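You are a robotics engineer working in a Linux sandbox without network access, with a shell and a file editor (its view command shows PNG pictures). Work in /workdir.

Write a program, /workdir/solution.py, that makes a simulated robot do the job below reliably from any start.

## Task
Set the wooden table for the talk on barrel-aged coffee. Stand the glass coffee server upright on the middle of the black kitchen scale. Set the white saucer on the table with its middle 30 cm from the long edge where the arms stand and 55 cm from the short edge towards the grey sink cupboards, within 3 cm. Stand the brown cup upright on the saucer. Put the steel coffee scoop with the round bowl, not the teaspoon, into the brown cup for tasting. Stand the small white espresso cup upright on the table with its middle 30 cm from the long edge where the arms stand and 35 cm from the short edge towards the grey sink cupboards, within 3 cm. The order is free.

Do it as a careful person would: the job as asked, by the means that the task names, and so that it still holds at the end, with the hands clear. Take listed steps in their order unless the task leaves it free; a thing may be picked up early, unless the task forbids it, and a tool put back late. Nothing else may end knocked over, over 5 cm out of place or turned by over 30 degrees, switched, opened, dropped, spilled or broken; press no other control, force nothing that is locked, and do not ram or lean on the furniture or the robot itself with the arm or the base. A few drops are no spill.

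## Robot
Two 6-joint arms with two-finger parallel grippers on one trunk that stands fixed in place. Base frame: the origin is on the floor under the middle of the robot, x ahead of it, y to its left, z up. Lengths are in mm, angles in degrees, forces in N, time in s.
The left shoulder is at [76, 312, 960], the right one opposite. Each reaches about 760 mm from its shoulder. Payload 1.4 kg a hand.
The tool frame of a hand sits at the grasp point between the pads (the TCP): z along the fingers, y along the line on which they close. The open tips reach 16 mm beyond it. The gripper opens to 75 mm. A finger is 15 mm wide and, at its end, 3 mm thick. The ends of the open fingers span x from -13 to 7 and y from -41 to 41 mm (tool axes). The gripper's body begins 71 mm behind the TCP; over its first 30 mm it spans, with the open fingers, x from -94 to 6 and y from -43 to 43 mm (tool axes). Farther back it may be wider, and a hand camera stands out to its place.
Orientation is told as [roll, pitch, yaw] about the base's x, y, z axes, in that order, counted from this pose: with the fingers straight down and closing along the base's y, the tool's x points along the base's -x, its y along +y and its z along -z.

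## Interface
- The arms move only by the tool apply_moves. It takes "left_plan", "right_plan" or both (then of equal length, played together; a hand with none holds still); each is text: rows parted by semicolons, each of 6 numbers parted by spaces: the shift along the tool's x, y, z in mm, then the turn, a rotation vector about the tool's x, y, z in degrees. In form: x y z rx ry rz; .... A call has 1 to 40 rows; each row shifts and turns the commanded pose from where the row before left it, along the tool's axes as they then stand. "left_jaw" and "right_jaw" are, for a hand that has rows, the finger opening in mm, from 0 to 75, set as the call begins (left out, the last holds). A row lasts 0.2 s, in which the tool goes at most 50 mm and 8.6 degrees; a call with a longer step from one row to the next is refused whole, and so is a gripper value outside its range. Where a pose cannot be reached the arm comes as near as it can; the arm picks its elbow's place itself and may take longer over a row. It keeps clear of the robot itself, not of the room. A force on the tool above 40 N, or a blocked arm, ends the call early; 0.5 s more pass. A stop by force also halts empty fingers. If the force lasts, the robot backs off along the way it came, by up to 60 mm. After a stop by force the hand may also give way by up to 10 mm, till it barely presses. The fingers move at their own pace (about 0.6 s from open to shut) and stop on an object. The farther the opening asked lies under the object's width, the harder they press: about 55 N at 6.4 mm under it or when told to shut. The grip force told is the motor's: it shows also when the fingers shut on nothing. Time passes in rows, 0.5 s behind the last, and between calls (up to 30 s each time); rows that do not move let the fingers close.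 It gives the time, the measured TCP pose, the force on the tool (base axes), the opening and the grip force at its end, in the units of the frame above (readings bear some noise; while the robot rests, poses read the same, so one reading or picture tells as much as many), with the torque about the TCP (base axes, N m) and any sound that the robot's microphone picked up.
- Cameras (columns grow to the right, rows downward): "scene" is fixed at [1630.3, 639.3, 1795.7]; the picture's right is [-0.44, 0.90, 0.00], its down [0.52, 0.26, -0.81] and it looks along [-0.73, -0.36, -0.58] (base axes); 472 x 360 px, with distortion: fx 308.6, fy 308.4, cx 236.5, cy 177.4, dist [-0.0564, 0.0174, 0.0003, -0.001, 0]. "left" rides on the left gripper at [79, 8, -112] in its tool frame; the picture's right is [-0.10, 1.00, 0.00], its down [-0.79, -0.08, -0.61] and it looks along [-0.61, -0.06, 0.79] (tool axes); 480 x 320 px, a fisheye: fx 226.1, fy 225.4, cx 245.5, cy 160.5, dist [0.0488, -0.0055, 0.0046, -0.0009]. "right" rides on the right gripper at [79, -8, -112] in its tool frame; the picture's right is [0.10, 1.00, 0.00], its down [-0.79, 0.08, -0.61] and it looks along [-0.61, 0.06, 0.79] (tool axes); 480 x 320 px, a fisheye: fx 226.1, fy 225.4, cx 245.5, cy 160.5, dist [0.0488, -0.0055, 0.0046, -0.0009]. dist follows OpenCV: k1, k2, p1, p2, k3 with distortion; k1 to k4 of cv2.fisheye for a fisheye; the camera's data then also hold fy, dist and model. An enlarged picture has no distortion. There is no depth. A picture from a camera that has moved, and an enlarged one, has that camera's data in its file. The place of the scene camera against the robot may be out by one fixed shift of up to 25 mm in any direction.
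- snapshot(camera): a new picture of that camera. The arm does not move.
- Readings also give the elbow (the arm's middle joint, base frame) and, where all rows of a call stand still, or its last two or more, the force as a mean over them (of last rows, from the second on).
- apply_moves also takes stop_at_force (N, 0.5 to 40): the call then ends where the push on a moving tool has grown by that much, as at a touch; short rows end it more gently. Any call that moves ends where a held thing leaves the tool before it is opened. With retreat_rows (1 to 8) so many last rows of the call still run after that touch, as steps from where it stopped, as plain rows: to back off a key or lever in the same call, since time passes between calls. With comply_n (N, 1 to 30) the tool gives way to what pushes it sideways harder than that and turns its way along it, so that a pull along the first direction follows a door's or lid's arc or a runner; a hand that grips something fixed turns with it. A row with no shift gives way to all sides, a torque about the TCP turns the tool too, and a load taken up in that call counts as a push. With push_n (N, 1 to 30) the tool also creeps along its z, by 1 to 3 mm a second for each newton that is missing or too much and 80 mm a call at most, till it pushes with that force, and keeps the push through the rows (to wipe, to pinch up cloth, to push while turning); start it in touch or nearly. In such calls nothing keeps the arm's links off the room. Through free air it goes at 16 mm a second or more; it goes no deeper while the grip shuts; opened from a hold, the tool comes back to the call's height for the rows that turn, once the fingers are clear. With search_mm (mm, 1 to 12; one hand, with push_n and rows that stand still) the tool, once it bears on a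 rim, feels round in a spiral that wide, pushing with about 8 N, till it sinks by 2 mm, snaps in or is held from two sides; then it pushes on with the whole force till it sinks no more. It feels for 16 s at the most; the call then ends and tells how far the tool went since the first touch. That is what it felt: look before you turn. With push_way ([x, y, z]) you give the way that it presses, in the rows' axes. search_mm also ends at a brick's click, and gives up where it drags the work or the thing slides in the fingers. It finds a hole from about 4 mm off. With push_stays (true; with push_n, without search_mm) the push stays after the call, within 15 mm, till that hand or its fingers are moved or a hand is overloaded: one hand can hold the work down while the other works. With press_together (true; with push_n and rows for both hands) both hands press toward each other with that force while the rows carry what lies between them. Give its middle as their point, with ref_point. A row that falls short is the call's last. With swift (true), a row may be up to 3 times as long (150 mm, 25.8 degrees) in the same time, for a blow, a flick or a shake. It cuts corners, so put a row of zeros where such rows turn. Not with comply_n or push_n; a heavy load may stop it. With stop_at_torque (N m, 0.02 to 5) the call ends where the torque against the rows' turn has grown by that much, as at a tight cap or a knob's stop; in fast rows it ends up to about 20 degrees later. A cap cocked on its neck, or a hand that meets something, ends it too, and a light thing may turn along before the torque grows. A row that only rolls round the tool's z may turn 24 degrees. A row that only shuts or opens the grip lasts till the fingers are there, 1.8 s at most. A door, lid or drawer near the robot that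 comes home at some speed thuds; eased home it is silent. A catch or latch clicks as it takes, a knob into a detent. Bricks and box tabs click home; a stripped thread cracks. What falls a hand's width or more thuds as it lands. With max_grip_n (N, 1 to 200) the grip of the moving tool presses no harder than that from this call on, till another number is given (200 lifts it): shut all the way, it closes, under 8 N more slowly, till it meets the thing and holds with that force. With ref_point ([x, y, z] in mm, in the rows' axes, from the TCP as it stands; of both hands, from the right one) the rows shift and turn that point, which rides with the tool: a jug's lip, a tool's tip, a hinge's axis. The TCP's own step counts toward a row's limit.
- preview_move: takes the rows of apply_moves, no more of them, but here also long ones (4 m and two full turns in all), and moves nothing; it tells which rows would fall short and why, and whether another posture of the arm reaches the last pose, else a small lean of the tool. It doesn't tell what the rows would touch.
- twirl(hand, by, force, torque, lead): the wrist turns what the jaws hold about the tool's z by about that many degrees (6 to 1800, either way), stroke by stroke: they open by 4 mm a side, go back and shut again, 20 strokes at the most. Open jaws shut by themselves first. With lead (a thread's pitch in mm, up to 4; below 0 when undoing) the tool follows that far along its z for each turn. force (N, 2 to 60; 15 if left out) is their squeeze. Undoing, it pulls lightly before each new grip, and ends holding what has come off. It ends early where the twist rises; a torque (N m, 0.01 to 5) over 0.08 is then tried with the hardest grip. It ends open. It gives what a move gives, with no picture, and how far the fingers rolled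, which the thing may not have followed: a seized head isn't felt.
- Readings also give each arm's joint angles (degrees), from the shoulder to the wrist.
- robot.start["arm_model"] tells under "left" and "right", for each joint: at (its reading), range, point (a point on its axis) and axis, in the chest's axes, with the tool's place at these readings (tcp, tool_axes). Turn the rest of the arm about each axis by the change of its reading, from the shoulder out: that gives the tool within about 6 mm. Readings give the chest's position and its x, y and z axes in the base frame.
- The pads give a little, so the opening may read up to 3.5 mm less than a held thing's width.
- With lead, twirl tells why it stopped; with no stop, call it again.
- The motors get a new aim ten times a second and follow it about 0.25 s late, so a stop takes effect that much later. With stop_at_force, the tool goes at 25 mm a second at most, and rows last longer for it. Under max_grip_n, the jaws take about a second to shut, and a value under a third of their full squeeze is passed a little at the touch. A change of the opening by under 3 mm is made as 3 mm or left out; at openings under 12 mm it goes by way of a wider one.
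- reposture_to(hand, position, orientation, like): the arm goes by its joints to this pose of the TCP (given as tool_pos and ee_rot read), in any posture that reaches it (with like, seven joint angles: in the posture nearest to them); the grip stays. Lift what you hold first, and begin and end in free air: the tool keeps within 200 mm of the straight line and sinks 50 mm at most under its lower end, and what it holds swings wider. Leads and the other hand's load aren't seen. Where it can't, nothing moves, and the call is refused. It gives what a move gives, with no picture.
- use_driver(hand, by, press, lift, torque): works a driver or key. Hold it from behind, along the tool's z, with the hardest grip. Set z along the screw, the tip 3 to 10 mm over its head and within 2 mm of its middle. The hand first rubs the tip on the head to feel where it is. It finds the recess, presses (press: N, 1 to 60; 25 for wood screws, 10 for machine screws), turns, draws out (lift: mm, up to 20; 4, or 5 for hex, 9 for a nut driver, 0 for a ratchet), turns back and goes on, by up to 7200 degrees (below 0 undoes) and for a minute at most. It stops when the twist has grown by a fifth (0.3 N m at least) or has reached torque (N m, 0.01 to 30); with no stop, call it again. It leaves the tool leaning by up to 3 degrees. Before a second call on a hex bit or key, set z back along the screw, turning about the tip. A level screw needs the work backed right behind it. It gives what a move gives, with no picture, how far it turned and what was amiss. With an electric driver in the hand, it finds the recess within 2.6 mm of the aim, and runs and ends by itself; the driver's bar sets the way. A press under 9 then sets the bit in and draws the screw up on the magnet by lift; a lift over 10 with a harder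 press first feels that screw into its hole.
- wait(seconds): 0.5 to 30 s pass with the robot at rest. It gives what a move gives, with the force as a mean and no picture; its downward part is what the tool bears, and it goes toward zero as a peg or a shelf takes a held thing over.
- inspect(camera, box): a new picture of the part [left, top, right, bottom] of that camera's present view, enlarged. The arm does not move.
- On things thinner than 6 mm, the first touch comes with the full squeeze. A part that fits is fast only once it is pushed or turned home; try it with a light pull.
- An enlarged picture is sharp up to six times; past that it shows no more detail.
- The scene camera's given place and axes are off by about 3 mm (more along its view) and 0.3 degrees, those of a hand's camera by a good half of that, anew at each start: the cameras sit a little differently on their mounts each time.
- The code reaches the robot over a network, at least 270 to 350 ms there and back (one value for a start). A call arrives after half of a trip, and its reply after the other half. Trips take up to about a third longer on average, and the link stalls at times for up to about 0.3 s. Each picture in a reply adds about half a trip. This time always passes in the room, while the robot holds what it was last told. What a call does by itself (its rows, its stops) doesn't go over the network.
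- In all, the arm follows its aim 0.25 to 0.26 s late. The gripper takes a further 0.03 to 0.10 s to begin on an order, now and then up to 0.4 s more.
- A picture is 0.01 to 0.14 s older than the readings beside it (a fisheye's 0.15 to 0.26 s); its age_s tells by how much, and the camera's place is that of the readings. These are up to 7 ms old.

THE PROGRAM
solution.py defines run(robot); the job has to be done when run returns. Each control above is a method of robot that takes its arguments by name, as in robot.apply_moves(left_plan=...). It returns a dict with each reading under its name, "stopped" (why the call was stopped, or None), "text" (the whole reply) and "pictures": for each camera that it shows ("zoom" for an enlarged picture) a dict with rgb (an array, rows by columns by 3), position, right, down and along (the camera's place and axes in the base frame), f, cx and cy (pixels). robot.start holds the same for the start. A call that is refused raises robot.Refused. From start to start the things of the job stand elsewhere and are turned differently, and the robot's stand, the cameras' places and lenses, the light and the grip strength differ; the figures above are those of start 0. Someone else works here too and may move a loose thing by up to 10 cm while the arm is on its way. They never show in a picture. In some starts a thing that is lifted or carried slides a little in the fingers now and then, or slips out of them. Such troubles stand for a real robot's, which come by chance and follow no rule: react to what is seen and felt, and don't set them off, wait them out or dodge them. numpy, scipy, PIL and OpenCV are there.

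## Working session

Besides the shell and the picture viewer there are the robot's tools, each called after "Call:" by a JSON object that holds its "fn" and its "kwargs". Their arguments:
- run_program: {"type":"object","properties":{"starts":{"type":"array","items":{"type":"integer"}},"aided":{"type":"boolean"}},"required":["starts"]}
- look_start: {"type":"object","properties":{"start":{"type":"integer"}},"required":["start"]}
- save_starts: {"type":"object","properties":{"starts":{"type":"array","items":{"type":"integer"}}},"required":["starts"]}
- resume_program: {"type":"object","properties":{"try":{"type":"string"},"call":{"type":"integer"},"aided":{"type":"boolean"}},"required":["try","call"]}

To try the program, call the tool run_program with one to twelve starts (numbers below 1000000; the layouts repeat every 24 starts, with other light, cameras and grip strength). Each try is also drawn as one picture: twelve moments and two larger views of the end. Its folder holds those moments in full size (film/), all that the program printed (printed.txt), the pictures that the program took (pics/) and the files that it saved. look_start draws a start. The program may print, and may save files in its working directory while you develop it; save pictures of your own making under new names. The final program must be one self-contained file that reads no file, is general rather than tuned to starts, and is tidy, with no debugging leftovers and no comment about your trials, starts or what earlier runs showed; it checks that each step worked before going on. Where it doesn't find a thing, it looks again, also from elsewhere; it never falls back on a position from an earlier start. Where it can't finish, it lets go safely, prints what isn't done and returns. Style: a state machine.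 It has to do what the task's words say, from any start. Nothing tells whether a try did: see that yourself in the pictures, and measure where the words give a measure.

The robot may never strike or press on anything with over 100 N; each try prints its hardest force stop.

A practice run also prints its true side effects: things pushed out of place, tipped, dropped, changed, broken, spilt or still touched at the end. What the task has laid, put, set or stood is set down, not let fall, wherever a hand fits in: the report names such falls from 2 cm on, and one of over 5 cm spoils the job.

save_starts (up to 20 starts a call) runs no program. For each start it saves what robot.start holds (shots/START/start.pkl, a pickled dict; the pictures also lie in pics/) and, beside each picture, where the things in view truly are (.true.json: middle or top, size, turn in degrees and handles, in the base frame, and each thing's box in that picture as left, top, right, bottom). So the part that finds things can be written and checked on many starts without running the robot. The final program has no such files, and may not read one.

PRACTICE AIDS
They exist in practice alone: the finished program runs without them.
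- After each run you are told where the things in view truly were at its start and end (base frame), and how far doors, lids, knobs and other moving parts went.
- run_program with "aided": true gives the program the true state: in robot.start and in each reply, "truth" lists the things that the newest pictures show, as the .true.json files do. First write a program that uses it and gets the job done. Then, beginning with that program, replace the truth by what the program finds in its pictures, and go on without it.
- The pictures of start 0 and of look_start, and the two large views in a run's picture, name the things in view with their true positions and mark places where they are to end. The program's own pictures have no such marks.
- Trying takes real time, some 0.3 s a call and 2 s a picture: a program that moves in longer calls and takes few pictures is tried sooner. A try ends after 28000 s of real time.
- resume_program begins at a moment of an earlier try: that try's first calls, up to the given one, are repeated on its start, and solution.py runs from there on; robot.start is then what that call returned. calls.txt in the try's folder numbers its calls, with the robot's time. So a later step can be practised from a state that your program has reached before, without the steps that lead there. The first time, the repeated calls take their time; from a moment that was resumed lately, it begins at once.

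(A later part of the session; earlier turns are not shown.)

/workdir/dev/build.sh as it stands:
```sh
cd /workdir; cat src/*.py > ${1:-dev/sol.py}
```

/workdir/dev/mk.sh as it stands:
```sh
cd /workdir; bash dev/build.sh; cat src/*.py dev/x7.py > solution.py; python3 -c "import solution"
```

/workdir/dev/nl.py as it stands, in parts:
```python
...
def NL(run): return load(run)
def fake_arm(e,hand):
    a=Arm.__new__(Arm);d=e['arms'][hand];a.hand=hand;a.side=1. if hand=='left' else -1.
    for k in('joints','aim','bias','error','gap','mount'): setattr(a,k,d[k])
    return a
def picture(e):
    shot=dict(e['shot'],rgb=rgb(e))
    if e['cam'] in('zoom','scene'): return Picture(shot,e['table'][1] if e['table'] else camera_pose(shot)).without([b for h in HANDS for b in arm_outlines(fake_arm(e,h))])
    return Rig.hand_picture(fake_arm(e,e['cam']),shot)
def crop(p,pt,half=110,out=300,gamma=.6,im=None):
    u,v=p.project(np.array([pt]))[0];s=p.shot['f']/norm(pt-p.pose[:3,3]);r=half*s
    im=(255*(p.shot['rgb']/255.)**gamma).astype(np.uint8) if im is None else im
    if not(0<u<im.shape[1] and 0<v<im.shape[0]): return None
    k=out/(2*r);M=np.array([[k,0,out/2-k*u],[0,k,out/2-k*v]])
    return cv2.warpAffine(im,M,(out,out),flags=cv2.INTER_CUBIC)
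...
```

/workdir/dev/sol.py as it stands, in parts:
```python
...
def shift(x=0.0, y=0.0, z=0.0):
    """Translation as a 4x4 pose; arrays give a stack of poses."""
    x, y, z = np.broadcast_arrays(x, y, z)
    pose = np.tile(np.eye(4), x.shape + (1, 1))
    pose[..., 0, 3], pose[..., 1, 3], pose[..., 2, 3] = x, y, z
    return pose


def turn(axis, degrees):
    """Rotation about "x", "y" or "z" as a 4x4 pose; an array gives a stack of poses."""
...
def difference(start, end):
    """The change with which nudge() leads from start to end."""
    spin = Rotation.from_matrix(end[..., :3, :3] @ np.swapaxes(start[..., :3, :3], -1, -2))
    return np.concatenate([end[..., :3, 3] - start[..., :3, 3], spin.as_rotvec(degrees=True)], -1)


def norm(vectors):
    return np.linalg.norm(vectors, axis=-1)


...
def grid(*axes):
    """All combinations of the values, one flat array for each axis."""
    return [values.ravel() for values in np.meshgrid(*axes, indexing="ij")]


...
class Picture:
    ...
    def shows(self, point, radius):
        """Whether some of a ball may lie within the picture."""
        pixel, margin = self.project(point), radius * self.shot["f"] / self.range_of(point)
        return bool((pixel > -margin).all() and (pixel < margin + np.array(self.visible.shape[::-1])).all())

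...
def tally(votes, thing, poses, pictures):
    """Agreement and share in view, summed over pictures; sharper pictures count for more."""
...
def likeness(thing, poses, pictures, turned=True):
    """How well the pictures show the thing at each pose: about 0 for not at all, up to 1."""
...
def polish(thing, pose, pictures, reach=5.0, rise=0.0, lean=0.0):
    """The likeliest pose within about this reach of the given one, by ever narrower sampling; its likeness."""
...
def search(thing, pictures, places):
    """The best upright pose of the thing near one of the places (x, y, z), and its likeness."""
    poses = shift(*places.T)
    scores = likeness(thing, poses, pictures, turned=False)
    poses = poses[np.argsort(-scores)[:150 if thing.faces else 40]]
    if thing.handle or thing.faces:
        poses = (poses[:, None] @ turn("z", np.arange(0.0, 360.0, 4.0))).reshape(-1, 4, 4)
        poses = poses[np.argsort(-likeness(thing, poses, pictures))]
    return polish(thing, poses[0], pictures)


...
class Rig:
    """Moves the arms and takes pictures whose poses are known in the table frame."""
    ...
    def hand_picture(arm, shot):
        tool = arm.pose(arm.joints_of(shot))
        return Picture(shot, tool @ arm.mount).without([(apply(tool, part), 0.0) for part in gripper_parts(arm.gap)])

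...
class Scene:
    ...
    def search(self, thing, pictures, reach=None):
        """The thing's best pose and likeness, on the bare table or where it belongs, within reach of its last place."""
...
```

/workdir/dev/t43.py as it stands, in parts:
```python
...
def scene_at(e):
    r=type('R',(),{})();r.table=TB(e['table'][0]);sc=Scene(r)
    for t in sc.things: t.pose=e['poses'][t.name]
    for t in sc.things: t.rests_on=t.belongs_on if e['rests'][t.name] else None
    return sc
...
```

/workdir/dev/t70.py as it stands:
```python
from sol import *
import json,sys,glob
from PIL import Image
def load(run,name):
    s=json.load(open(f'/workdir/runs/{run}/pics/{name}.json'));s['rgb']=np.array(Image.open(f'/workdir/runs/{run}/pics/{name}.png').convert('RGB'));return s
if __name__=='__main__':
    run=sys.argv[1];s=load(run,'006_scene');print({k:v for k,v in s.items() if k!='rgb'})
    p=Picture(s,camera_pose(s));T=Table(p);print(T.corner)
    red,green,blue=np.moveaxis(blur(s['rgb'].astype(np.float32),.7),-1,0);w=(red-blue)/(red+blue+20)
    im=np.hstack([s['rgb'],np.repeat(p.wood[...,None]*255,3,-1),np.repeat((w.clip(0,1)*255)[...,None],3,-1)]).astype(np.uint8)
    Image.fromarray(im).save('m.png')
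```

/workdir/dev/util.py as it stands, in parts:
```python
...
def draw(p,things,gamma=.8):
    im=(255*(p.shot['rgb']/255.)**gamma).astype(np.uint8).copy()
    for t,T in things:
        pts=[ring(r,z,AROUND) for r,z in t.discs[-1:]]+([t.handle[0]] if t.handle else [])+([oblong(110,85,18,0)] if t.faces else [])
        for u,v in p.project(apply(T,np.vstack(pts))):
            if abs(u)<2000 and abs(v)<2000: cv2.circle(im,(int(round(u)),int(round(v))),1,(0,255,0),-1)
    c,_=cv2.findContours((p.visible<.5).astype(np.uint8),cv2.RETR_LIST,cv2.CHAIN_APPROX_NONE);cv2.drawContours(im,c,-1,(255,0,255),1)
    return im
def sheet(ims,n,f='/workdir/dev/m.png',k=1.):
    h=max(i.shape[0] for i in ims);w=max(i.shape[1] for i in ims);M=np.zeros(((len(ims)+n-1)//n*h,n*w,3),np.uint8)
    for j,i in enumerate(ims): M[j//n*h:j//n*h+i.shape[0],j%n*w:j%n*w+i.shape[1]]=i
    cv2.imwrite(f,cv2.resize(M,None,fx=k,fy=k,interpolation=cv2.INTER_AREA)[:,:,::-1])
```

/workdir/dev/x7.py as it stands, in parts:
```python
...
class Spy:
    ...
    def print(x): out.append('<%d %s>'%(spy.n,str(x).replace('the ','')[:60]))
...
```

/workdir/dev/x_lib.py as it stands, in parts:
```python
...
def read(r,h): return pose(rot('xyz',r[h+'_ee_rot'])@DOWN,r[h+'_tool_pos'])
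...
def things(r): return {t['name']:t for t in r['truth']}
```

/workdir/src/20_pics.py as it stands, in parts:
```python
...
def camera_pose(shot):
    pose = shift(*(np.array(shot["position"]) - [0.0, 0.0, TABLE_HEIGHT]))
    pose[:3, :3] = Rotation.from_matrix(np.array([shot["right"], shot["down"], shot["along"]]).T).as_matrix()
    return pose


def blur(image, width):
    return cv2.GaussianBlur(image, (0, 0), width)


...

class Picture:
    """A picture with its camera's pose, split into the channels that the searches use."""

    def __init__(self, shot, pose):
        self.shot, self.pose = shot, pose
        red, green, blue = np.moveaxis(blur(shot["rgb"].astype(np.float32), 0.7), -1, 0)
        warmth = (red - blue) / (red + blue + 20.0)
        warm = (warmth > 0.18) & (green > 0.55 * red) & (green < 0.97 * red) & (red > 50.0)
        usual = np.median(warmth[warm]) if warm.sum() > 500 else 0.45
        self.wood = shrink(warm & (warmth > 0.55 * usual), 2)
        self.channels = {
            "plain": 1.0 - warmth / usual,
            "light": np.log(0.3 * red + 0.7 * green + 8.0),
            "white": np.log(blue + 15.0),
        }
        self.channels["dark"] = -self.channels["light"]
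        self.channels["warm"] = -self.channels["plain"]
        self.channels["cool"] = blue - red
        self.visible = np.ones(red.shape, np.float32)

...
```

View /workdir/dev/m.png

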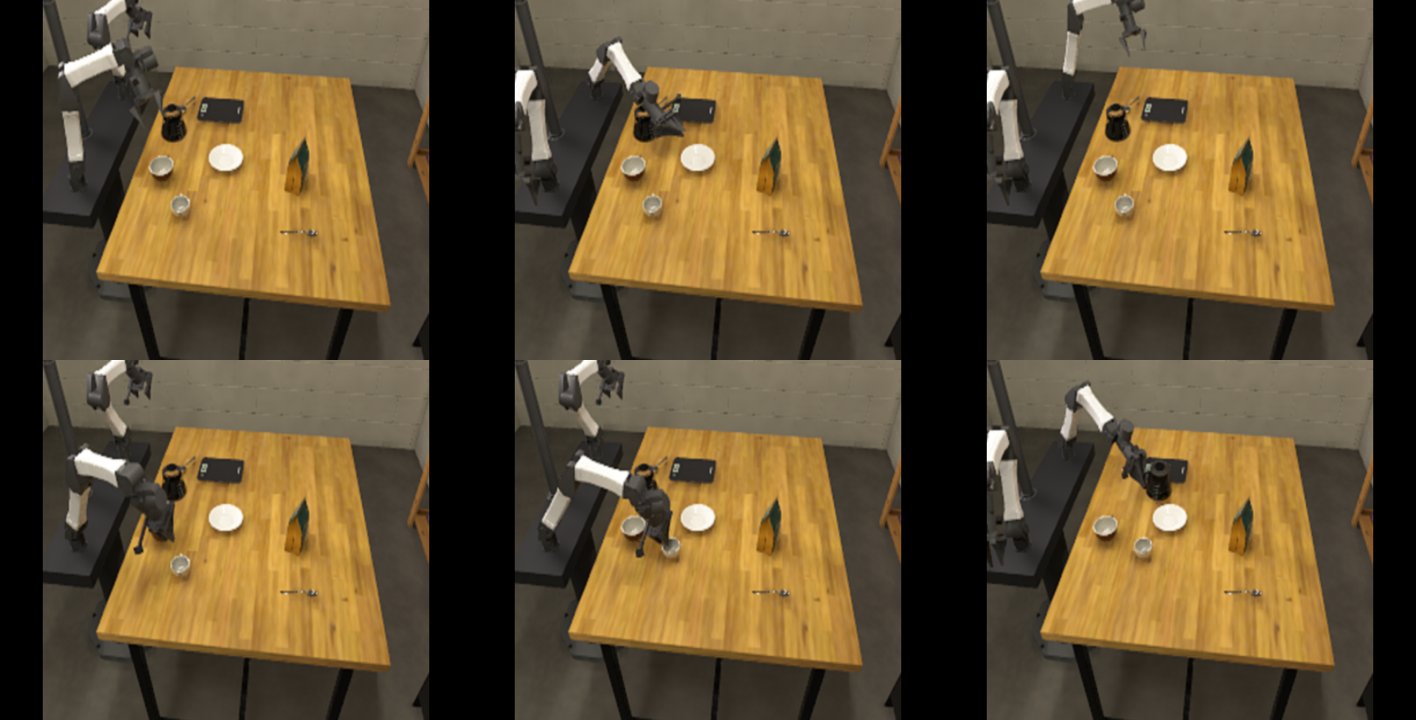

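```bash
cd /workdir && python3 - <<'E'
def sub(p,a,b):
    s=open(p).read();assert s.count(a)==1,(p,a,s.count(a));open(p,'w').write(s.replace(a,b))
sub('src/20_pics.py','''class Picture:
''','''def colours(rgb):
    """Red, green and blue; where over-exposure has burnt out the wood, they are rebuilt from what blue is left."""
    red, green, blue = np.moveaxis(blur(rgb.astype(np.float32), 0.7), -1, 0)
    if ((green > 245.0) & (blue < 200.0)).mean() > 0.02:
        white = np.interp(blue, [215.0, 250.0], [0.0, 1.0]).astype(np.float32)
        wood, blue = np.minimum(blue, 215.0), blue + 170.0 * white
        red = np.where(red > 248.0, np.maximum(red, 2.4 * wood * (1.0 - white) + blue * white), red)
        green = np.where(green > 248.0, np.maximum(green, 1.85 * wood * (1.0 - white) + blue * white), green)
    return red, green, blue


class Picture:
''')
sub('src/20_pics.py','''        red, green, blue = np.moveaxis(blur(shot["rgb"].astype(np.float32), 0.7), -1, 0)
''','''        red, green, blue = colours(shot["rgb"])
''')
E
bash dev/build.sh; cd dev; python3 t70.py 028_start83; python3 - <<'E'
from t70 import *
s=load('028_start83','006_scene');p=Picture(s,camera_pose(s));r,g,b=colours(s['rgb'])
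ims=[np.stack([r,g,b],-1)/2.1,np.repeat(p.wood[...,None]*255,3,-1),np.repeat((p.channels['plain'].clip(-.2,1)*200+50)[...,None],3,-1)]
s=load('028_start83','007_zoom');p=Picture(s,camera_pose(s));r,g,b=colours(s['rgb'])
ims2=[np.stack([r,g,b],-1)/2.1,np.repeat(p.wood[...,None]*255,3,-1),np.repeat((p.channels['plain'].clip(-.2,1)*200+50)[...,None],3,-1)]
Image.fromarray(np.vstack([np.hstack(ims),np.hstack(ims2)]).clip(0,255).astype(np.uint8)).save('m.png')
E
```

```text
{'position': [870.8, -528.9, 2086.2], 'right': [0.9568, 0.2908, 0.0], 'down': [0.2568, -0.8451, -0.4689], 'along': [-0.1363, 0.4486, -0.8833], 'f': 281.8, 'cx': 236.5, 'cy': 177.4, 'fy': 281.6, 'dist': [-0.0564, 0.0174, 0.0003, -0.001, 0], 'model': 'radial', 'age_s': 0.04}
[ 304.05121707 -366.14031955]
```

View /workdir/dev/m.png

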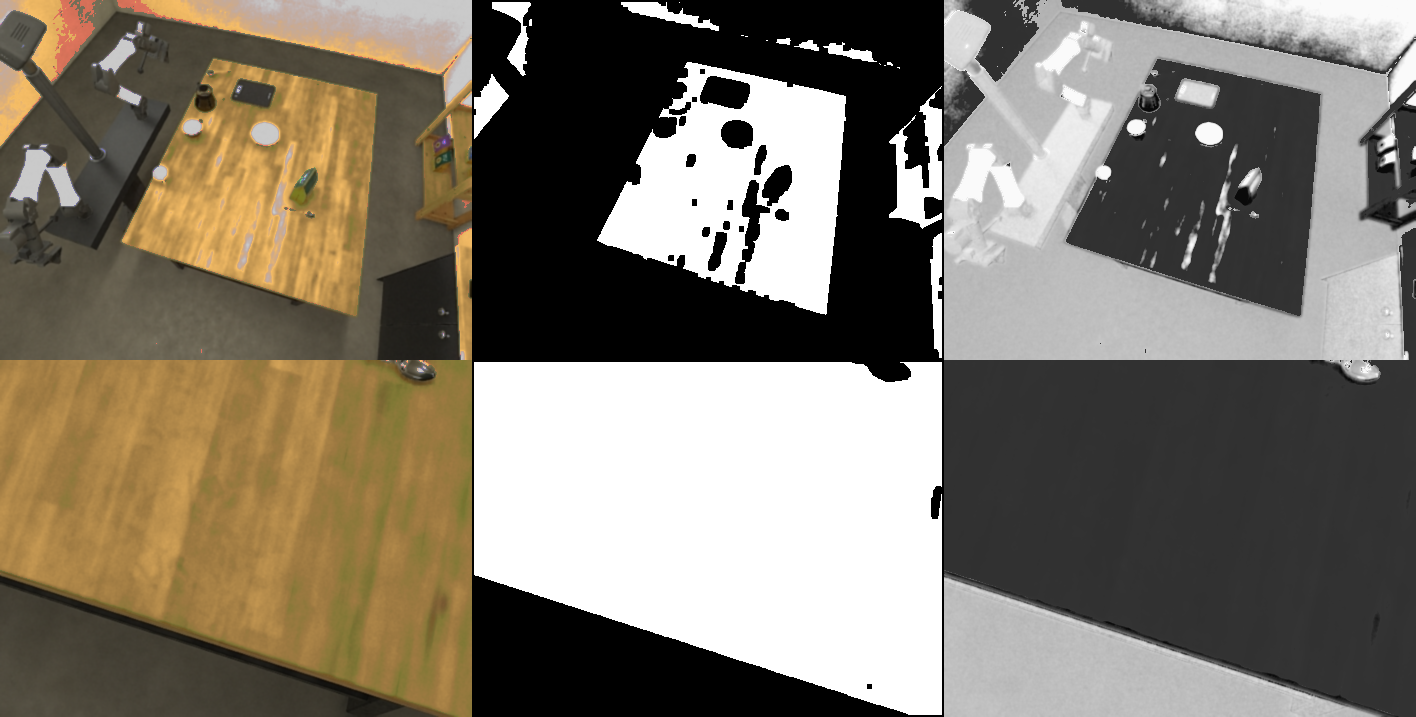

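```bash
cd /workdir/dev && python3 - <<'E'
from t70 import *
s=load('028_start83','006_scene');b=blur(s['rgb'].astype(np.float32),.7)[...,2]
print('saucer',b[125:142:2,254:278:2].round().astype(int));print('esp',b[166:182:2,152:170:2].round().astype(int));print('streak',b[185:205:3,270:290:2].round().astype(int))
E
cd /workdir; sed -i 's/np.interp(blue, \[215.0, 250.0\]/np.interp(blue, [228.0, 252.0]/; s/np.minimum(blue, 215.0), blue + 170.0/np.minimum(blue, 228.0), blue + 170.0/' src/20_pics.py; bash dev/mk.sh
```

```text
saucer [[220 245 253 253 254 254 252 254 253 249 231 191]
 [246 253 255 254 255 254 254 254 255 255 252 237]
 [253 255 255 255 255 254 253 254 255 255 255 252]
 [253 253 252 254 252 252 253 255 255 255 255 254]
 [253 254 254 255 252 252 253 255 255 255 254 254]
 [254 254 255 255 255 254 255 255 254 255 254 255]
 [250 253 252 253 254 255 254 255 254 254 253 254]
 [237 254 254 254 254 254 254 254 255 253 253 248]
 [193 239 251 254 254 253 255 255 255 253 249 220]]
esp [[ 94 101 178 238 247 241 223 182 161]
 [ 94 209 252 253 255 253 249 226 175]
 [152 247 251 254 252 253 254 242 182]
 [212 248 253 253 254 253 254 246 179]
 [210 246 252 255 254 255 254 239 174]
 [190 241 246 252 252 253 246 212 160]
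 [152 207 237 248 248 249 214 157 135]
 [146 151 174 199 206 215 191 123 120]]
streak [[163 154 158 177 213 240 228 229 218 200]
 [155 151 163 191 232 239 234 226 209 198]
 [152 156 172 204 242 240 232 216 201 195]
 [153 161 179 226 247 241 228 210 201 190]
 [159 166 197 237 239 235 225 214 203 170]
 [161 179 214 232 235 235 226 214 203 179]
 [174 200 233 236 236 239 224 219 212 193]]
```

Call:
{"fn": "run_program", "kwargs": {"starts": [83,91,86], "aided": true}}

```text
start 83: the program ran to its end; ended at 1019 s after 540 calls; force stops 0; side effects: none; picture: runs/036_start83/film.png
truly, at the start (base frame, mm): coffee server middle [381.0, 456.0, 960.0], turned -44.0 degrees; kitchen scale pan top [638.0, 596.0, 918.0], turned -90.0 degrees; saucer middle [753.0, 339.0, 910.0], turned 16.0 degrees; tasting table top [800.0, 225.0, 900.0], turned -90.0 degrees; coffee cup middle [402.0, 254.0, 929.0], turned -107.0 degrees; espresso cup middle [352.0, -45.0, 922.0], turned 135.0 degrees; coffee scoop middle [384.0, 699.0, 912.0], turned 33.0 degrees; server lid middle [389.0, 448.0, 1017.0], turned -44.0 degrees
truly, at the end (base frame, mm): coffee server middle [628.0, 601.0, 978.0], turned -46.0 degrees; saucer middle [604.0, 172.0, 910.0], turned 31.0 degrees; tasting table top [800.0, 225.0, 900.0], turned -90.0 degrees; coffee cup middle [615.0, 179.0, 935.0], turned -108.0 degrees; espresso cup middle [614.0, -32.0, 922.0], turned 137.0 degrees; coffee scoop middle [588.0, 147.0, 959.0], turned -139.0 degrees
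truly, parts that move: kitchen scale tare button slides from 0 (shut) to 2 (open) mm: -0 at the start, -0 to -0 on the way, -0 at the end
LOOK[4, 4] esp/r99 sau/l7 bro/l93 LOOK[7, 7] ser/l11 <225 brown cup is not seen in its place> LOOK[9, 11] ser/l11 LOOK[12, 15] sco*/l5 LOOK[14, 18] sco/l1 LOOK[18, 22] LOOK[22, 26] LOOK[24, 29] cpu 215

start 91: the program ran to its end; ended at 645 s after 340 calls; force stops 0; side effects: none; picture: runs/036_start91/film.png
truly, at the start (base frame, mm): coffee server middle [421.0, -20.0, 960.0], turned 88.0 degrees; kitchen scale pan top [638.0, 163.0, 918.0], turned -90.0 degrees; saucer middle [685.0, -143.0, 910.0], turned -11.0 degrees; tasting table top [800.0, -75.0, 900.0], turned -90.0 degrees; coffee cup middle [434.0, -248.0, 929.0], turned -100.0 degrees; espresso cup middle [544.0, -407.0, 922.0], turned -80.0 degrees; coffee scoop middle [444.0, 193.0, 912.0], turned 71.0 degrees; server lid middle [421.0, -9.0, 1017.0], turned 88.0 degrees; kitchen scale middle [620.0, 163.0, 909.0], turned -90.0 degrees
truly, at the end (base frame, mm): coffee server middle [626.0, 160.0, 978.0], turned 0.0 degrees; saucer middle [601.0, -122.0, 910.0], turned -11.0 degrees; tasting table top [800.0, -75.0, 900.0], turned -90.0 degrees; coffee cup middle [604.0, -108.0, 935.0], turned -101.0 degrees; espresso cup middle [601.0, -323.0, 922.0], turned -76.0 degrees; coffee scoop middle [574.0, -135.0, 959.0], turned -161.0 degrees
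truly, parts that move: kitchen scale tare button slides from 0 (shut) to 2 (open) mm: -0 at the start, -0 to -0 on the way, -0 at the end
LOOK[4, 4] sau/l87 <41 approach: stopped in row 5 (left hand): arm was blocked (han> LOOK[8, 8] esp/r2 <77 espresso cup is not before hand> LOOK[12, 12] esp/r32 ser/l19 sau/l88 bro/r15 sco/l2 cpu 104

start 86: the program ran to its end; ended at 693 s after 416 calls; force stops 0; side effects: none; picture: runs/036_start86/film.png
truly, at the start (base frame, mm): coffee server middle [493.0, 76.0, 960.0], turned -147.0 degrees; kitchen scale pan top [738.0, 259.0, 918.0], turned -90.0 degrees; saucer middle [783.0, -17.0, 910.0], turned 96.0 degrees; tasting table top [900.0, -75.0, 900.0], turned -90.0 degrees; coffee cup middle [531.0, -97.0, 929.0], turned 10.0 degrees; espresso cup middle [516.0, -232.0, 922.0], turned 86.0 degrees; coffee scoop middle [455.0, 288.0, 912.0], turned -101.0 degrees; server lid middle [484.0, 70.0, 1017.0], turned -147.0 degrees; kitchen scale middle [720.0, 259.0, 909.0], turned -90.0 degrees
truly, at the end (base frame, mm): coffee server middle [731.0, 267.0, 978.0], turned -39.0 degrees; kitchen scale pan top [738.0, 259.0, 918.0], turned -90.0 degrees; saucer middle [699.0, -122.0, 910.0], turned 126.0 degrees; tasting table top [900.0, -75.0, 900.0], turned -90.0 degrees; coffee cup middle [691.0, -125.0, 935.0], turned 6.0 degrees; espresso cup middle [707.0, -331.0, 922.0], turned 79.0 degrees; coffee scoop middle [668.0, -126.0, 961.0], turned 169.0 degrees
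truly, parts that move: kitchen scale tare button slides from 0 (shut) to 2 (open) mm: -0 at the start, -0 to -0 on the way, -0 at the end
LOOK[4, 4] esp/r136 ser/l9 <110 server has slipped in fingers> LOOK[8, 7] ser/l11 sau*/l89 sau/r5 bro/r23 sco/l2 cpu 93
```

```bash
cd /workdir/dev; python3 tl.py 036_start91 | cut -c1-330 | head -14; python3 - <<'E'
from nl import *
L=NL('036_start91')
for e in L:
    if e['kind']=='move' and 36<=e['n']<=42:
        a=e['arms']['left'];print(e['n'],e['state'],a['joints'],a['aim'],a['error'],a['tool'][:3,3]);print('   ',e['text'][:700].replace('\n',' | ') if e['n'] in(39,40) else '')
for e in L:
    if e['kind']=='pic' and 70<=e['n']<=80: print(e['n'],e['state'],e['cam'],e['arms']['right']['joints'])
E
echo; python3 tl.py 036_start83 | cut -c1-330 | grep -v "watch\|carry\|lift" | head -50
```

```text
6 0 unfold None   sau(686,-155,10|-11)None bro(433,-273,29|80)None esp(547,-429,22|100)None ser(423,-21,60|-92)None sco(428,130,12|71)None sca(621,151,18|0)None 
13 18 look_around None   sau(685,-152,10|-11)None bro(432,-270,29|80)None esp(546,-426,22|100)None ser(422,-18,60|-92)None sco(427,133,12|71)None sca(620,154,18|0)None 
37 103 approach saucer left  sau(685,-152,10|-11)e[0 -3 0 z0] bro(432,-270,29|80)e[1 -2 1 z0] esp(546,-426,22|100)e[-0 -1 2 z0] sco(427,133,12|71)e[-1 -3 -0 z-0] sca(620,154,18|0)e[0 -1 -0 z0] 
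40 108 approach saucer left  stopped in row 5 (left hand): the arm wa
45 115 let_go saucer left  ser(419,-15,60|-90)None 
48 127 look_around None   
72 202 approach espresso cup right  ser(419,-15,60|-90)e[0 -1 1 z0] 
74 206 approach espresso cup right  esp(562,-468,22|100)e[16 -42 2 z0] 
75 206 approach espresso cup right  esp(570,-491,22|100)e[24 -65 2 z0] 
80 219 look_around None   
104 288 approach espresso cup right  esp(570,-491,22|100)e[1 -2 2 z-0] ser(419,-15,60|-90)e[1 -4 0 z-0] 
115 299 grasp espresso cup right  esp(569,-487,23|108)e[0 2 10 z-0] 
117 301 lift espresso cup right  esp(569,-487,24|108)e[6 -3 8 z-5] 
118 303 lift espresso cup right  esp(574,-492,51|106)e[11 -7 6 z-5] 
37 approach [ 75.2 -29.6  29.6  50.6   0.    0.2] [-38.2  42.  -14.6  -4.8  -0.8  91.1] [-0.2 -0.1 -0.3 -1.3  1.5 -1.5 -7.9 -8.7 -1.2] [115.7 541.6 139.7]
    
39 approach [-38.5  41.3 -14.1  -4.1  -0.6  90.8] [-38.2  49.  -14.6  -4.8  -0.8  91.1] [-0.2 -0.1 -0.3 -1.3  1.5 -1.5 -7.9 -8.7 -1.2] [598.3 -86.3 112.6]
    clock: 106.1 | left_tool_pos: [612.9, -84.6, 982.8] | left_ee_rot: [66.8, 0.7, -129.5] | left_wrist_force: [-3.1, 0.8, 6.0] | left_wrist_torque: [-0.13, -0.12, 0.02] | left_finger_gap: 27.1 | left_grip_force: 0.1 | left_joint angles: [38.4, 45.3, 0.0, 74.2, -6.3, 89.2, -91.1] | left_elbow: [222.8, 171.0, 1146.0] | right_tool_pos: [125.0, -544.9, 1036.3] | right_ee_rot: [-0.1, -39.6, -75.1] | right_wrist_force: [0.8, -0.8, 1.2] | right_wrist_torque: [0.01, 0.02, -0.01] | right_finger_gap: 75.0 | right_grip_force: 0.1 | right_joint angles: [-75.1, -29.7, 0.0, 119.6, 50.5, 90.1, 0.0] | right_elbow: [32.1, -193.0, 1189.0] | left joints allow a turn about the tool's z of: [20.0, -210.0] | the left wrist leant on something, up to 7 
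40 approach [-38.4  45.3 -15.8  -6.3  -0.8  91.1] [-38.2  49.  -14.6  -4.8  -0.8  91.1] [-0.2 -0.1 -0.3 -1.3  1.5 -1.5 -7.9 -8.7 -1.2] [607.2 -92.7  89.9]
    clock: 108.4 | left_tool_pos: [615.7, -87.0, 989.5] | left_ee_rot: [68.6, 0.6, -129.5] | left_wrist_force: [0.4, -0.2, 0.5] | left_wrist_torque: [-0.1, -0.11, 0.02] | left_finger_gap: 27.1 | left_grip_force: 0.2 | left_joint angles: [38.4, 45.6, 0.0, 73.8, -8.0, 89.2, -91.0] | left_elbow: [224.0, 170.9, 1144.9] | right_tool_pos: [125.1, -544.8, 1036.3] | right_ee_rot: [-0.2, -39.5, -75.1] | right_wrist_force: [0.9, -0.4, 0.1] | right_wrist_torque: [-0.03, 0.04, -0.01] | right_finger_gap: 75.0 | right_grip_force: 0.1 | right_joint angles: [-75.0, -29.6, 0.0, 119.6, 50.5, 90.2, 0.0] | right_elbow: [32.1, -193.0, 1189.0] | left joints allow a turn about the tool's z of: [20.0, -210.0] | the left wrist leant on something, up to 14
41 approach [-38.4  45.6 -16.2  -8.   -0.8  91. ] [-38.4  45.6 -16.2  -8.   -0.8  91. ] [-0.2 -0.1 -0.3 -1.3  1.5 -1.5 -7.9 -8.7 -1.2] [610.1 -95.   96.3]
    
42 let_go [-38.4  45.5 -16.2  -8.   -0.8  91. ] [-38.4  45.6 -16.2  -8.   -0.8  91. ] [-0.2 -0.1 -0.3 -1.3  1.5 -1.5 -7.9 -8.7 -1.2] [610.1 -94.9  97.5]
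    
70 survey zoom [-74.9 -29.3  29.1  50.7  -0.3   0. ]
71 survey zoom [-74.9 -29.3  29.1  50.7  -0.3   0. ]
73 approach zoom [-18.6  27.  -29.3  72.9  29.  -86.7]
77 grasp zoom [-18.4  34.  -29.1  72.2  29.3 -87.3]

6 0 unfold None   sau(757,348,10|16)None bro(402,250,29|73)None esp(349,-29,22|-45)None ser(393,457,60|136)None sco(343,679,12|33)None sca(624,605,18|0)None 
13 16 look_around None   sau(754,339,10|16)None bro(399,242,29|73)None esp(346,-38,22|-45)None ser(390,448,60|136)None sco(340,670,12|33)None sca(621,596,18|0)None 
38 101 approach espresso cup right  sau(754,339,10|16)e[-0 -4 0 z-0] bro(399,242,29|73)e[1 -6 -2 z-0] esp(346,-38,22|-45)e[3 -3 -0 z-0] ser(390,448,60|136)e[3 -6 1 z0] sco(340,670,12|33)e[-2 0 -2 z-0] sca(621,596,18|0)e[1 -5 0 z-0] 
49 112 grasp espresso cup right  esp(348,-39,24|-43)e[5 -4 2 z-0] 
67 134 set_down espresso cup right  esp(606,-25,23|-43)e[6 0 2 z14] 
69 0 adjust espresso cup right  esp(606,-25,23|-43)e[6 -0 2 z0] 
83 161 approach saucer left  bro(399,242,29|73)e[4 -2 1 z-0] esp(607,-25,22|-43)e[0 -2 -0 z0] 
95 174 grasp saucer left  sau(757,340,12|15)e[3 -3 0 z0] 
114 199 set_down saucer left  sau(606,172,12|31)e[5 -2 0 z20] 
116 0 adjust saucer left  sau(606,172,11|31)e[5 -3 0 z0] 
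130 227 approach brown cup left  sau(605,172,10|31)e[0 -3 0 z-0] ser(390,448,60|136)e[2 -4 -1 z0] 
139 236 grasp brown cup left  bro(401,239,29|69)e[6 -5 -3 z-0] 
157 260 set_down brown cup left  bro(611,168,36|72)e[6 -7 -3 z42] 
159 0 adjust brown cup left  bro(612,168,36|72)e[7 -7 -3 z6] 
173 285 look_around None   bro(612,167,35|72)e[237 -355 134 z0] 
198 352 approach server left  bro(612,167,35|72)e[0 -6 -2 z6] 
211 366 grasp server left  ser(394,452,62|140)e[7 -2 6 z0] 
231 389 set_down server left  ser(530,424,61|138)e[1 -7 4 z25] 
233 394 let_go server left  ser(530,422,60|137)e[2 -8 3 z0] 
239 407 look_around None   
264 476 approach server left  bro(612,167,35|72)None 
300 515 set_down server left  ser(635,593,78|134)e[-2 -8 -1 z41] 
302 520 let_go server left  ser(636,593,78|133)e[-2 -9 -2 z18] 
315 539 look_around None   bro(612,167,35|72)e[-22 6 -16 z6] ser(636,593,78|134)e[1 -2 -1 z18] 
340 606 approach scoop left  bro(612,167,35|72)e[1 -4 -3 z6] 
373 652 set_down scoop left  sco(366,373,12|-90)e[4 -3 0 z19] 
375 654 let_go scoop left  sco(366,373,12|-90)e[5 -2 0 z0] 
388 674 look_around None   bro(612,167,35|72)e[-22 6 -16 z6] sco(366,373,12|-90)e[1 -0 1 z-0] 
413 743 approach scoop left  bro(612,167,35|72)e[1 -3 2 z6] 
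450 794 set_down scoop left  sco(632,181,60|-140)e[4 14 4 z109] 
452 796 let_go scoop left  sco(629,181,59|-136)e[11 12 4 z30] 
465 818 look_around None   bro(612,167,35|72)None 
490 886 look_around None   sco(629,182,59|-139)None 
515 954 look_around None   
540 0 survey None   bro(612,167,35|72)e[1 -3 1 z6] 
540 0 end None   sco(629,182,59|-139)e[16 10 1 z19] 
```

```bash
cd /workdir/dev; cat > t73.py <<'E'
from t43 import *
def surveys(run):
    L=NL(run);k=0
    while k<len(L):
        if L[k]['state']=='survey':
            j=k;i=k-1
            while L[i]['state']=='look_around':i-=1
            hands=[x for x in L[i:k] if x['kind']=='pic' and x['state']=='look_around']
            while k<len(L)-1 and L[k]['state']=='survey':k+=1
            S=L[j];pics=[picture(x) for x in L[j:k] if x['kind']=='pic'];hv=[]
            for x in hands:
                a=fake_arm(x,x['cam']);a.error=S['arms'][x['cam']]['error'];hv.append(Rig.hand_picture(a,dict(x['shot'],rgb=rgb(x))))
            yield S,pics,hv,L[k]
        k+=1
def tpose(e,t):
    T=tp(e,t.name)
    T[2,3]-=dict(saucer=10,server=60,scoop=12,scale=18).get(t.name,29 if t.name=='brown cup' else 22)
    if abs(T[2,3])<2.5:T[2,3]=0
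    return T
if __name__=='__main__':
    run,name=sys.argv[1:3]
    for S,pics,hv,E in surveys(run):
        sc=scene_at(E);t=[t for t in sc.things if t.name==name][0];T=tpose(S,t);t.pose=None
        P,s=sc.search(t,pics+hv);P2,s2=polish(t,T,pics+hv)
        print(S['n'],len(pics),len(hv),'search %.2f'%s,difference(T,P)[[0,1,2,5]],'at truth %.2f'%s2,difference(T,P2)[[0,1,5]])
        print('   ',[ '%.2f/%.1f'%(a[0]/max(b[0],1e-3),b[0]) for p in pics+hv for a,b in [tally(body_votes,t,P2[None],[p])] if b[0]>.05])
        if len(sys.argv)>3 and int(sys.argv[3])==S['n']:
            ims=[crop(p,T[:3,3]+[0,0,50],130,260,im=draw(p,[(t,P2)])) for p in pics+hv];sheet([i for i in ims if i is not None],5)
E
python3 t73.py 036_start91 server 31
```

```text
31 6 8 search 0.36 [   0.3    0.3   -0.  -174.2] at truth 0.80 [-1.6  4.8  1.2]
    ['0.63/0.9', '0.62/0.9', '0.68/0.1', '0.53/0.4', '0.60/0.4', '0.40/0.5', '0.53/0.5', '0.58/0.4', '0.46/0.5']
66 6 8 search 0.68 [-0.1  0.7  0.  -1.3] at truth 0.68 [-0.1  0.7 -1.2]
    ['0.75/0.9', '0.75/0.9', '0.65/0.1', '0.57/0.4', '0.78/0.1', '0.52/0.2', '0.58/0.4', '0.64/0.1', '0.39/0.3']
98 6 8 search 0.70 [-1.7  4.5  0.   0.4] at truth 0.72 [-1.9  4.   0.3]
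    ['0.63/0.9', '0.62/0.9', '0.67/0.1', '0.61/0.3', '0.57/0.6', '0.31/0.6', '0.46/0.3', '0.52/0.1', '0.48/0.6', '0.30/0.5']
139 6 0 search 0.76 [-0.  -0.5  0.  30. ] at truth 0.76 [ 0.  -0.5  0. ]
    ['0.76/0.9', '0.77/0.9', '0.65/0.1']
196 6 0 search 1.04 [-0.4 -1.9 -0.  -3.7] at truth 1.04 [-0.5 -1.5 -1.2]
    ['0.70/0.8', '0.70/0.8', '0.69/0.8']
234 6 0 search 1.04 [-0.5 -1.9 -0.  -3.7] at truth 1.04 [-0.5 -1.5 -1.1]
    ['0.70/0.8', '0.69/0.8', '0.69/0.8']
280 6 0 search 1.04 [-0.5 -1.7 -0.  -3.7] at truth 1.04 [-0.5 -1.4 -1.1]
    ['0.70/0.8', '0.69/0.8', '0.69/0.8']
334 7 0 search 1.06 [-0.5 -1.5 -0.  -3.7] at truth 1.06 [-0.5 -1.3 -1. ]
    ['0.70/0.8', '0.69/0.8', '0.70/0.8', '0.81/0.6']
```

```bash
cd /workdir/dev; cat > t74.py <<'E'
from t73 import *
S,pics,hv,E=next(surveys('036_start91'));sc=scene_at(E);t=sc.things[3];T=tpose(S,t);t.pose=None;ps=pics+hv
import sol
_s=sol.search
def search2(thing,pictures,places):
    poses=shift(*places.T);scores=likeness(thing,poses,pictures,turned=False);o=np.argsort(-scores)[:40]
    print(np.c_[places[o]-T[:3,3],100*scores[o]].round()[:40].T)
    poses=(poses[o][:,None]@turn('z',np.arange(0,360,4.))).reshape(-1,4,4);s=likeness(thing,poses,pictures);o=np.argsort(-s)[:8]
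    print(np.c_[difference(T,poses[o])[:,[0,1,5]],100*s[o]].round().T)
    r=_s(thing,pictures,places);print(difference(T,r[0]),r[1]);return r
sol.search=search2;sc.search(t,ps)
E
python3 t74.py
```

```text
[[  2.   2.  -4.  -4.  -4.   2.   2.  -4. -10.  -4. -10. -10. -10.   8.   8. -10.   8.   2. -16. -16. -10.   8.   8.   8.  -4. -10. -10.   2.   8.  -4.  14.  14. -16. -10.  14.  20. -16.  26.   2. -16.]
 [ -3.   3.   3.   9.  -3.   9.  -9.  15.  15.  -9.  -3.   9.   3.   3.  -3.  -9.   9. -15.   9.   3.  21. -15.  -9.  15.  21.  27. -15.  15. -21. -15.   3.   9.  15.  33.  -3.   9.  -3. -63. -21. -21.]
 [  0.   0.   0.   0.   0.   0.   0.   0.   0.   0.   0.   0.   0.   0.   0.   0.   0.   0.   0.   0.   0.   0.   0.   0.   0.   0.   0.   0.   0.   0.   0.   0.   0.   0.   0.   0.   0.   0.   0.   0.]
 [ 52.  50.  47.  47.  42.  38.  37.  36.  31.  30.  30.  29.  29.  28.  27.  27.  27.  25.  25.  25.  24.  24.  24.  24.  23.  23.  23.  22.  22.  21.  21.  20.  20.  20.  19.  19.  19.  18.  18.  18.]]
[[   2.    2.    2.    2.    2.    2.    2.    2.]
 [  -3.   -3.    3.   -3.   -3.   -3.   -3.   -3.]
 [-172.   12.   -4.  -16.    8. -176.  -12.   16.]
 [  50.   50.   50.   50.   50.   50.   50.   49.]]
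[   0.3    0.3   -0.    -0.    -0.  -174.2] 0.357942002755727
[[200. 230. 206. 212. 224. 230. 218. 200. 194. 206. 194. 200. 224. 212. 182. 188. 236. 206. 188. 230. 206. 176. 212. 218. 242. 230. 182. 170. 206. 164. 218. 176. 212. 236. 224. 194. 242. 230. 158. 224.]
 [261. 261. 261. 261. 261. 249. 261. 249. 255. 249. 249. 255. 249. 249. 255. 255. 249. 237. 249. 255. 255. 249. 255. 249. 249. 237. 249. 249. 243. 243. 255. 189. 237. 255. 243. 237. 255. 231. 237. 255.]
 [ 18.  18.  18.  18.  18.  18.  18.  18.  18.  18.  18.  18.  18.  18.  18.  18.  18.  18.  18.  18.  18.  18.  18.  18.  18.  18.  18.  18.  18.  18.  18.  18.  18.  18.  18.  18.  18.  18.  18.  18.]
 [  5.   4.   4.   4.   3.   3.   3.   3.   3.   3.   3.   3.   3.   3.   2.   2.   2.   2.   2.   2.   2.   2.   2.   2.   2.   2.   2.   2.   2.   2.   1.   1.   1.   1.   1.   1.   1.   1.   1.   1.]]
[[ 200.  230.  230.  230.  200.  230.  200.  230.]
 [ 261.  261.  261.  261.  261.  261.  261.  261.]
 [-168. -168. -148. -164. -164. -152. -148. -156.]
 [   2.    2.    2.    2.    2.    2.    2.    2.]]
[ 200.   263.8   18.    -0.    -0.  -168.5] -0.06612447446117808
```

```bash
cd /workdir && cp dev/sol.py dev/sol_prev.py && python3 - <<'E'
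def sub(p,a,b):
    s=open(p).read();assert s.count(a)==1,(p,a,s.count(a));open(p,'w').write(s.replace(a,b))
sub('src/30_things.py','''    if thing.handle or thing.faces:
        poses = (poses[:, None] @ turn("z", np.arange(0.0, 360.0, 4.0))).reshape(-1, 4, 4)
        poses = poses[np.argsort(-likeness(thing, poses, pictures))]
    return polish(thing, poses[0], pictures)
''','''    if not (thing.handle or thing.faces):
        return polish(thing, poses[0], pictures)
    poses = poses[:, None] @ turn("z", np.arange(0.0, 360.0, 4.0))
    scores = likeness(thing, poses.reshape(-1, 4, 4), pictures).reshape(poses.shape[:2])
    by_turn = scores.max(0)
    peaks = np.nonzero((by_turn == maximum_filter1d(by_turn, 15, mode="wrap")) & (by_turn > by_turn.max() - 0.08))[0]
    found = [polish(thing, poses[scores[:, k].argmax(), k], pictures) for k in peaks[np.argsort(-by_turn[peaks])[:3]]]
    return found[np.argmax(likeness(thing, np.array([pose for pose, _ in found]), pictures))]
''')
E
bash dev/build.sh; cd dev; ls ../runs/*/log.pkl | wc -l; cat > t75.py <<'E'
from t73 import *
import sol,sol_prev
sol_prev.Thing=sol.Thing
new=sol.search;old=sol_prev.search
for run in sys.argv[1:]:
    for k,(S,pics,hv,E) in enumerate(surveys(run)):
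        if k>0 and not hv and k%3: continue
        for name in('brown cup','server','espresso cup','scoop','scale'):
            sc=scene_at(E);t=[t for t in sc.things if t.name==name][0]
            if tp(S,name) is None: continue
            T=tpose(S,t)
            if name=='scoop' and (T[2,3]>3 or S['truth']['coffee scoop'].get('tilt',0)>5): continue
            t.pose=T;r=[]
            for f in(old,new):
                sol.search=f;t0=time.process_time();P,s=sc.search(t,pics+hv,reach=60.);d=difference(T,P);r+=[s,norm(d[:2]),d[5],time.process_time()-t0]
            print(run,S['n'],len(hv),name.split()[0],*['%.2f'%v for v in r],flush=True)
E
R=$(ls -d ../runs/027_* ../runs/036_* ../runs/026_* ../runs/025_* | xargs -n1 basename); A=$(echo $R | tr ' ' '\n' | awk 'NR%2'); B=$(echo $R | tr ' ' '\n' | awk 'NR%2==0'); (OMP_NUM_THREADS=1 python3 t75.py $A > ra.txt 2>&1 & OMP_NUM_THREADS=1 python3 t75.py $B > rb.txt 2>&1; wait); wc -l ra.txt rb.txt; tail -2 ra.txt rb.txt
```

```text
93
Still running in the background as job /tmp/bash_jobs.1000/0ea0ebe86e73 (pid 12118).
```

```bash
cd /workdir/dev; wc -l ra.txt rb.txt; tail -qn1 ra.txt rb.txt; cat > t76.py <<'E'
import numpy as np,sys
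rows=[l.split() for f in sys.argv[1:] for l in open(f) if l[0]=='0']
for name in('brown','server','espresso','scoop','scale'):
  for hv in(0,1):
    R=[r for r in rows if r[3]==name and (int(r[2])>0)==hv];V=np.array([r[4:] for r in R],float)
    if not len(R):continue
    print(name,hv,len(R),*['| low %d off %d yaw %d t %.1f'%((V[:,k]<.4).sum(),(V[:,k+1]>10).sum(),(abs(V[:,k+2])>20).sum(),V[:,k+3].mean()) for k in(0,4)])
for r in rows:
    v=np.array(r[4:],float)
    if (abs(v[2])>20)!=(abs(v[6])>20) or (v[0]<.4)!=(v[4]<.4): print(*r)
E
python3 t76.py ra.txt rb.txt
```

```text
  490 ra.txt
  499 rb.txt
  989 total
036_start91 280 0 scale 1.07 2.79 0.60 0.56 1.07 2.79 0.60 0.60
036_start86 348 0 scale 1.04 3.95 0.45 0.87 1.04 3.95 0.45 0.97
brown 0 50 | low 0 off 2 yaw 8 t 0.5 | low 0 off 2 yaw 8 t 0.6
brown 1 162 | low 5 off 0 yaw 3 t 1.1 | low 5 off 0 yaw 2 t 1.2
server 0 50 | low 0 off 0 yaw 19 t 0.7 | low 0 off 0 yaw 15 t 0.9
server 1 162 | low 1 off 0 yaw 5 t 1.6 | low 0 off 0 yaw 3 t 1.9
espresso 0 50 | low 2 off 2 yaw 14 t 0.5 | low 2 off 2 yaw 15 t 0.7
espresso 1 162 | low 0 off 0 yaw 2 t 1.1 | low 0 off 0 yaw 2 t 1.3
scoop 0 45 | low 0 off 1 yaw 0 t 0.4 | low 0 off 1 yaw 0 t 0.4
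scoop 1 96 | low 0 off 0 yaw 0 t 0.8 | low 0 off 0 yaw 0 t 0.8
scale 0 50 | low 0 off 1 yaw 1 t 0.8 | low 0 off 1 yaw 2 t 0.9
scale 1 162 | low 0 off 0 yaw 0 t 1.7 | low 0 off 0 yaw 0 t 1.9
025_start10 173 0 scale 1.10 6.47 0.69 0.68 1.08 0.91 -179.66 0.70
025_start15 313 8 server 0.59 4.82 -68.51 1.46 0.79 2.19 1.88 2.37
025_start19 161 0 espresso 0.80 2.51 14.49 0.53 0.74 1.76 174.49 0.81
025_start4 342 8 espresso 0.79 2.08 -4.15 1.19 0.78 2.09 145.77 1.61
025_start6 174 8 server 0.64 2.47 -47.50 1.84 0.73 2.18 -3.47 3.01
025_start6 495 8 server 0.63 2.63 -1.72 1.89 0.63 2.42 -47.45 3.05
027_start72 181 0 server 0.72 0.79 40.06 0.65 0.72 0.77 -12.04 0.92
027_start74 169 0 server 0.67 3.51 55.90 0.50 0.68 3.35 -0.50 0.72
027_start76 33 8 brown 0.63 3.13 127.79 1.05 0.75 2.94 0.98 1.33
027_start76 168 0 brown 1.03 2.52 -175.57 0.39 1.00 2.66 1.87 0.54
036_start91 31 8 server 0.36 0.38 -174.24 1.66 0.42 0.91 13.90 2.25
025_start13 164 0 scale 0.97 33.15 179.01 0.47 0.98 29.02 0.26 0.56
025_start8 178 0 server 0.89 2.09 1.48 0.99 0.70 3.40 -38.22 1.32
026_start12 324 0 server 0.68 1.78 -15.91 0.37 0.68 1.75 -47.93 0.42
026_start2 324 0 espresso 0.98 2.52 4.26 0.36 0.89 1.90 -144.98 0.57
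026_start9 167 0 server 0.76 2.50 7.04 0.56 0.76 2.50 -32.96 0.75
027_start69 192 0 server 0.72 1.31 86.11 0.77 0.72 1.29 -1.91 1.00
027_start69 325 0 server 0.73 1.75 61.99 0.79 0.73 1.75 -10.01 1.04
027_start73 205 0 brown 0.80 1.23 -0.54 0.65 0.81 1.25 107.96 1.02
027_start75 185 0 espresso 0.77 2.49 0.97 0.61 0.77 2.49 -23.03 0.97
027_start77 363 0 scale 1.09 5.49 -0.85 1.11 1.08 5.62 179.41 1.22
027_start79 36 8 espresso 0.71 3.23 -55.30 1.20 0.78 3.28 -5.22 2.03
027_start79 198 0 server 0.68 2.32 49.91 0.93 0.68 2.32 -6.09 1.33
027_start79 198 0 espresso 0.84 4.11 -49.56 0.71 1.01 4.05 2.66 1.15
027_start79 318 0 server 0.68 2.32 70.00 0.89 0.68 2.31 -5.96 1.34
027_start79 318 0 espresso 0.84 3.83 -53.02 0.73 1.01 4.05 2.67 1.09
027_start79 449 0 server 0.68 2.31 69.96 0.93 0.68 2.31 -2.00 1.33
027_start79 449 0 espresso 0.83 4.02 -51.06 0.70 1.01 4.08 2.60 1.11
036_start86 348 0 espresso 0.74 1.18 -15.04 0.51 0.74 1.19 -63.01 0.77
```

```bash
cd /workdir/dev; tail -3 /tmp/bash_jobs.1000/0ea0ebe86e73/stderr; cat > t77.py <<'E'
from t73 import *
import sol
OUT=[]
def cands(thing,pictures,places):
    poses=shift(*places.T);body=likeness(thing,poses,pictures,turned=False);o=np.argsort(-body)[:40]
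    poses=poses[o][:,None]@turn('z',np.arange(0,360,4.));a,s=[v.reshape(poses.shape[:2]) for v in tally(turn_votes,thing,poses.reshape(-1,4,4),pictures)]
    b=body[o][:,None];top=max(s.max(),.5);out={};done={}
    for key,den in dict(batch=top,geo=np.sqrt(top*np.maximum(s,.5)),own=np.maximum(s,.5),half=np.maximum(s,max(top/2,.5))).items():
        sc=b+.5*(a-.3*s)/den;by=sc.max(0);pk=np.nonzero((by==maximum_filter1d(by,15,mode='wrap'))&(by>by.max()-.1))[0];out[key]=[]
        for k in pk[np.argsort(-by[pk])[:3]]:
            i=(sc[:,k].argmax(),k)
            if i not in done:
                P,sc_=polish(thing,poses[i],pictures);aa,ss=tally(turn_votes,thing,P[None],pictures)
                done[i]=dict(P=P,own=sc_,a=aa[0],s=ss[0],body=likeness(thing,P[None],pictures,turned=False)[0],top=top)
            out[key].append(dict(done[i],first=by[k]))
    return out
for run in sys.argv[2:]:
    try:
      for k,(S,pics,hv,E) in enumerate(surveys(run)):
        if not hv: continue
        for name in('brown cup','server','espresso cup'):
            sc=scene_at(E);t=[t for t in sc.things if t.name==name][0]
            if tp(S,name) is None: continue
            T=tpose(S,t);x,y=grid(np.arange(-33.,40,6),np.arange(-34.,40,6));t.pose=T
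            ps=[p for p in pics+hv if p.shows(T[:3,3],150.)]
            OUT.append((run,S['n'],name,T,cands(t,ps,np.stack([x,y,0*x],-1)+T[:3,3]+np.r_[np.random.uniform(-3,3,2),0])))
    except Exception as e: print(run,e)
    pickle.dump(OUT,open(sys.argv[1],'wb'))
E
R=$(ls -d ../runs/036_* ../runs/027_* ../runs/026_* ../runs/025_* | xargs -n1 basename | tac); A=$(echo $R | tr ' ' '\n' | awk 'NR%2'); B=$(echo $R | tr ' ' '\n' | awk 'NR%2==0'); (OMP_NUM_THREADS=1 python3 t77.py ca.pkl $A > ra.txt 2>&1 & OMP_NUM_THREADS=1 python3 t77.py cb.pkl $B > rb.txt 2>&1; wait); cat ra.txt rb.txt
```

```text
tail: option used in invalid context -- 2
```

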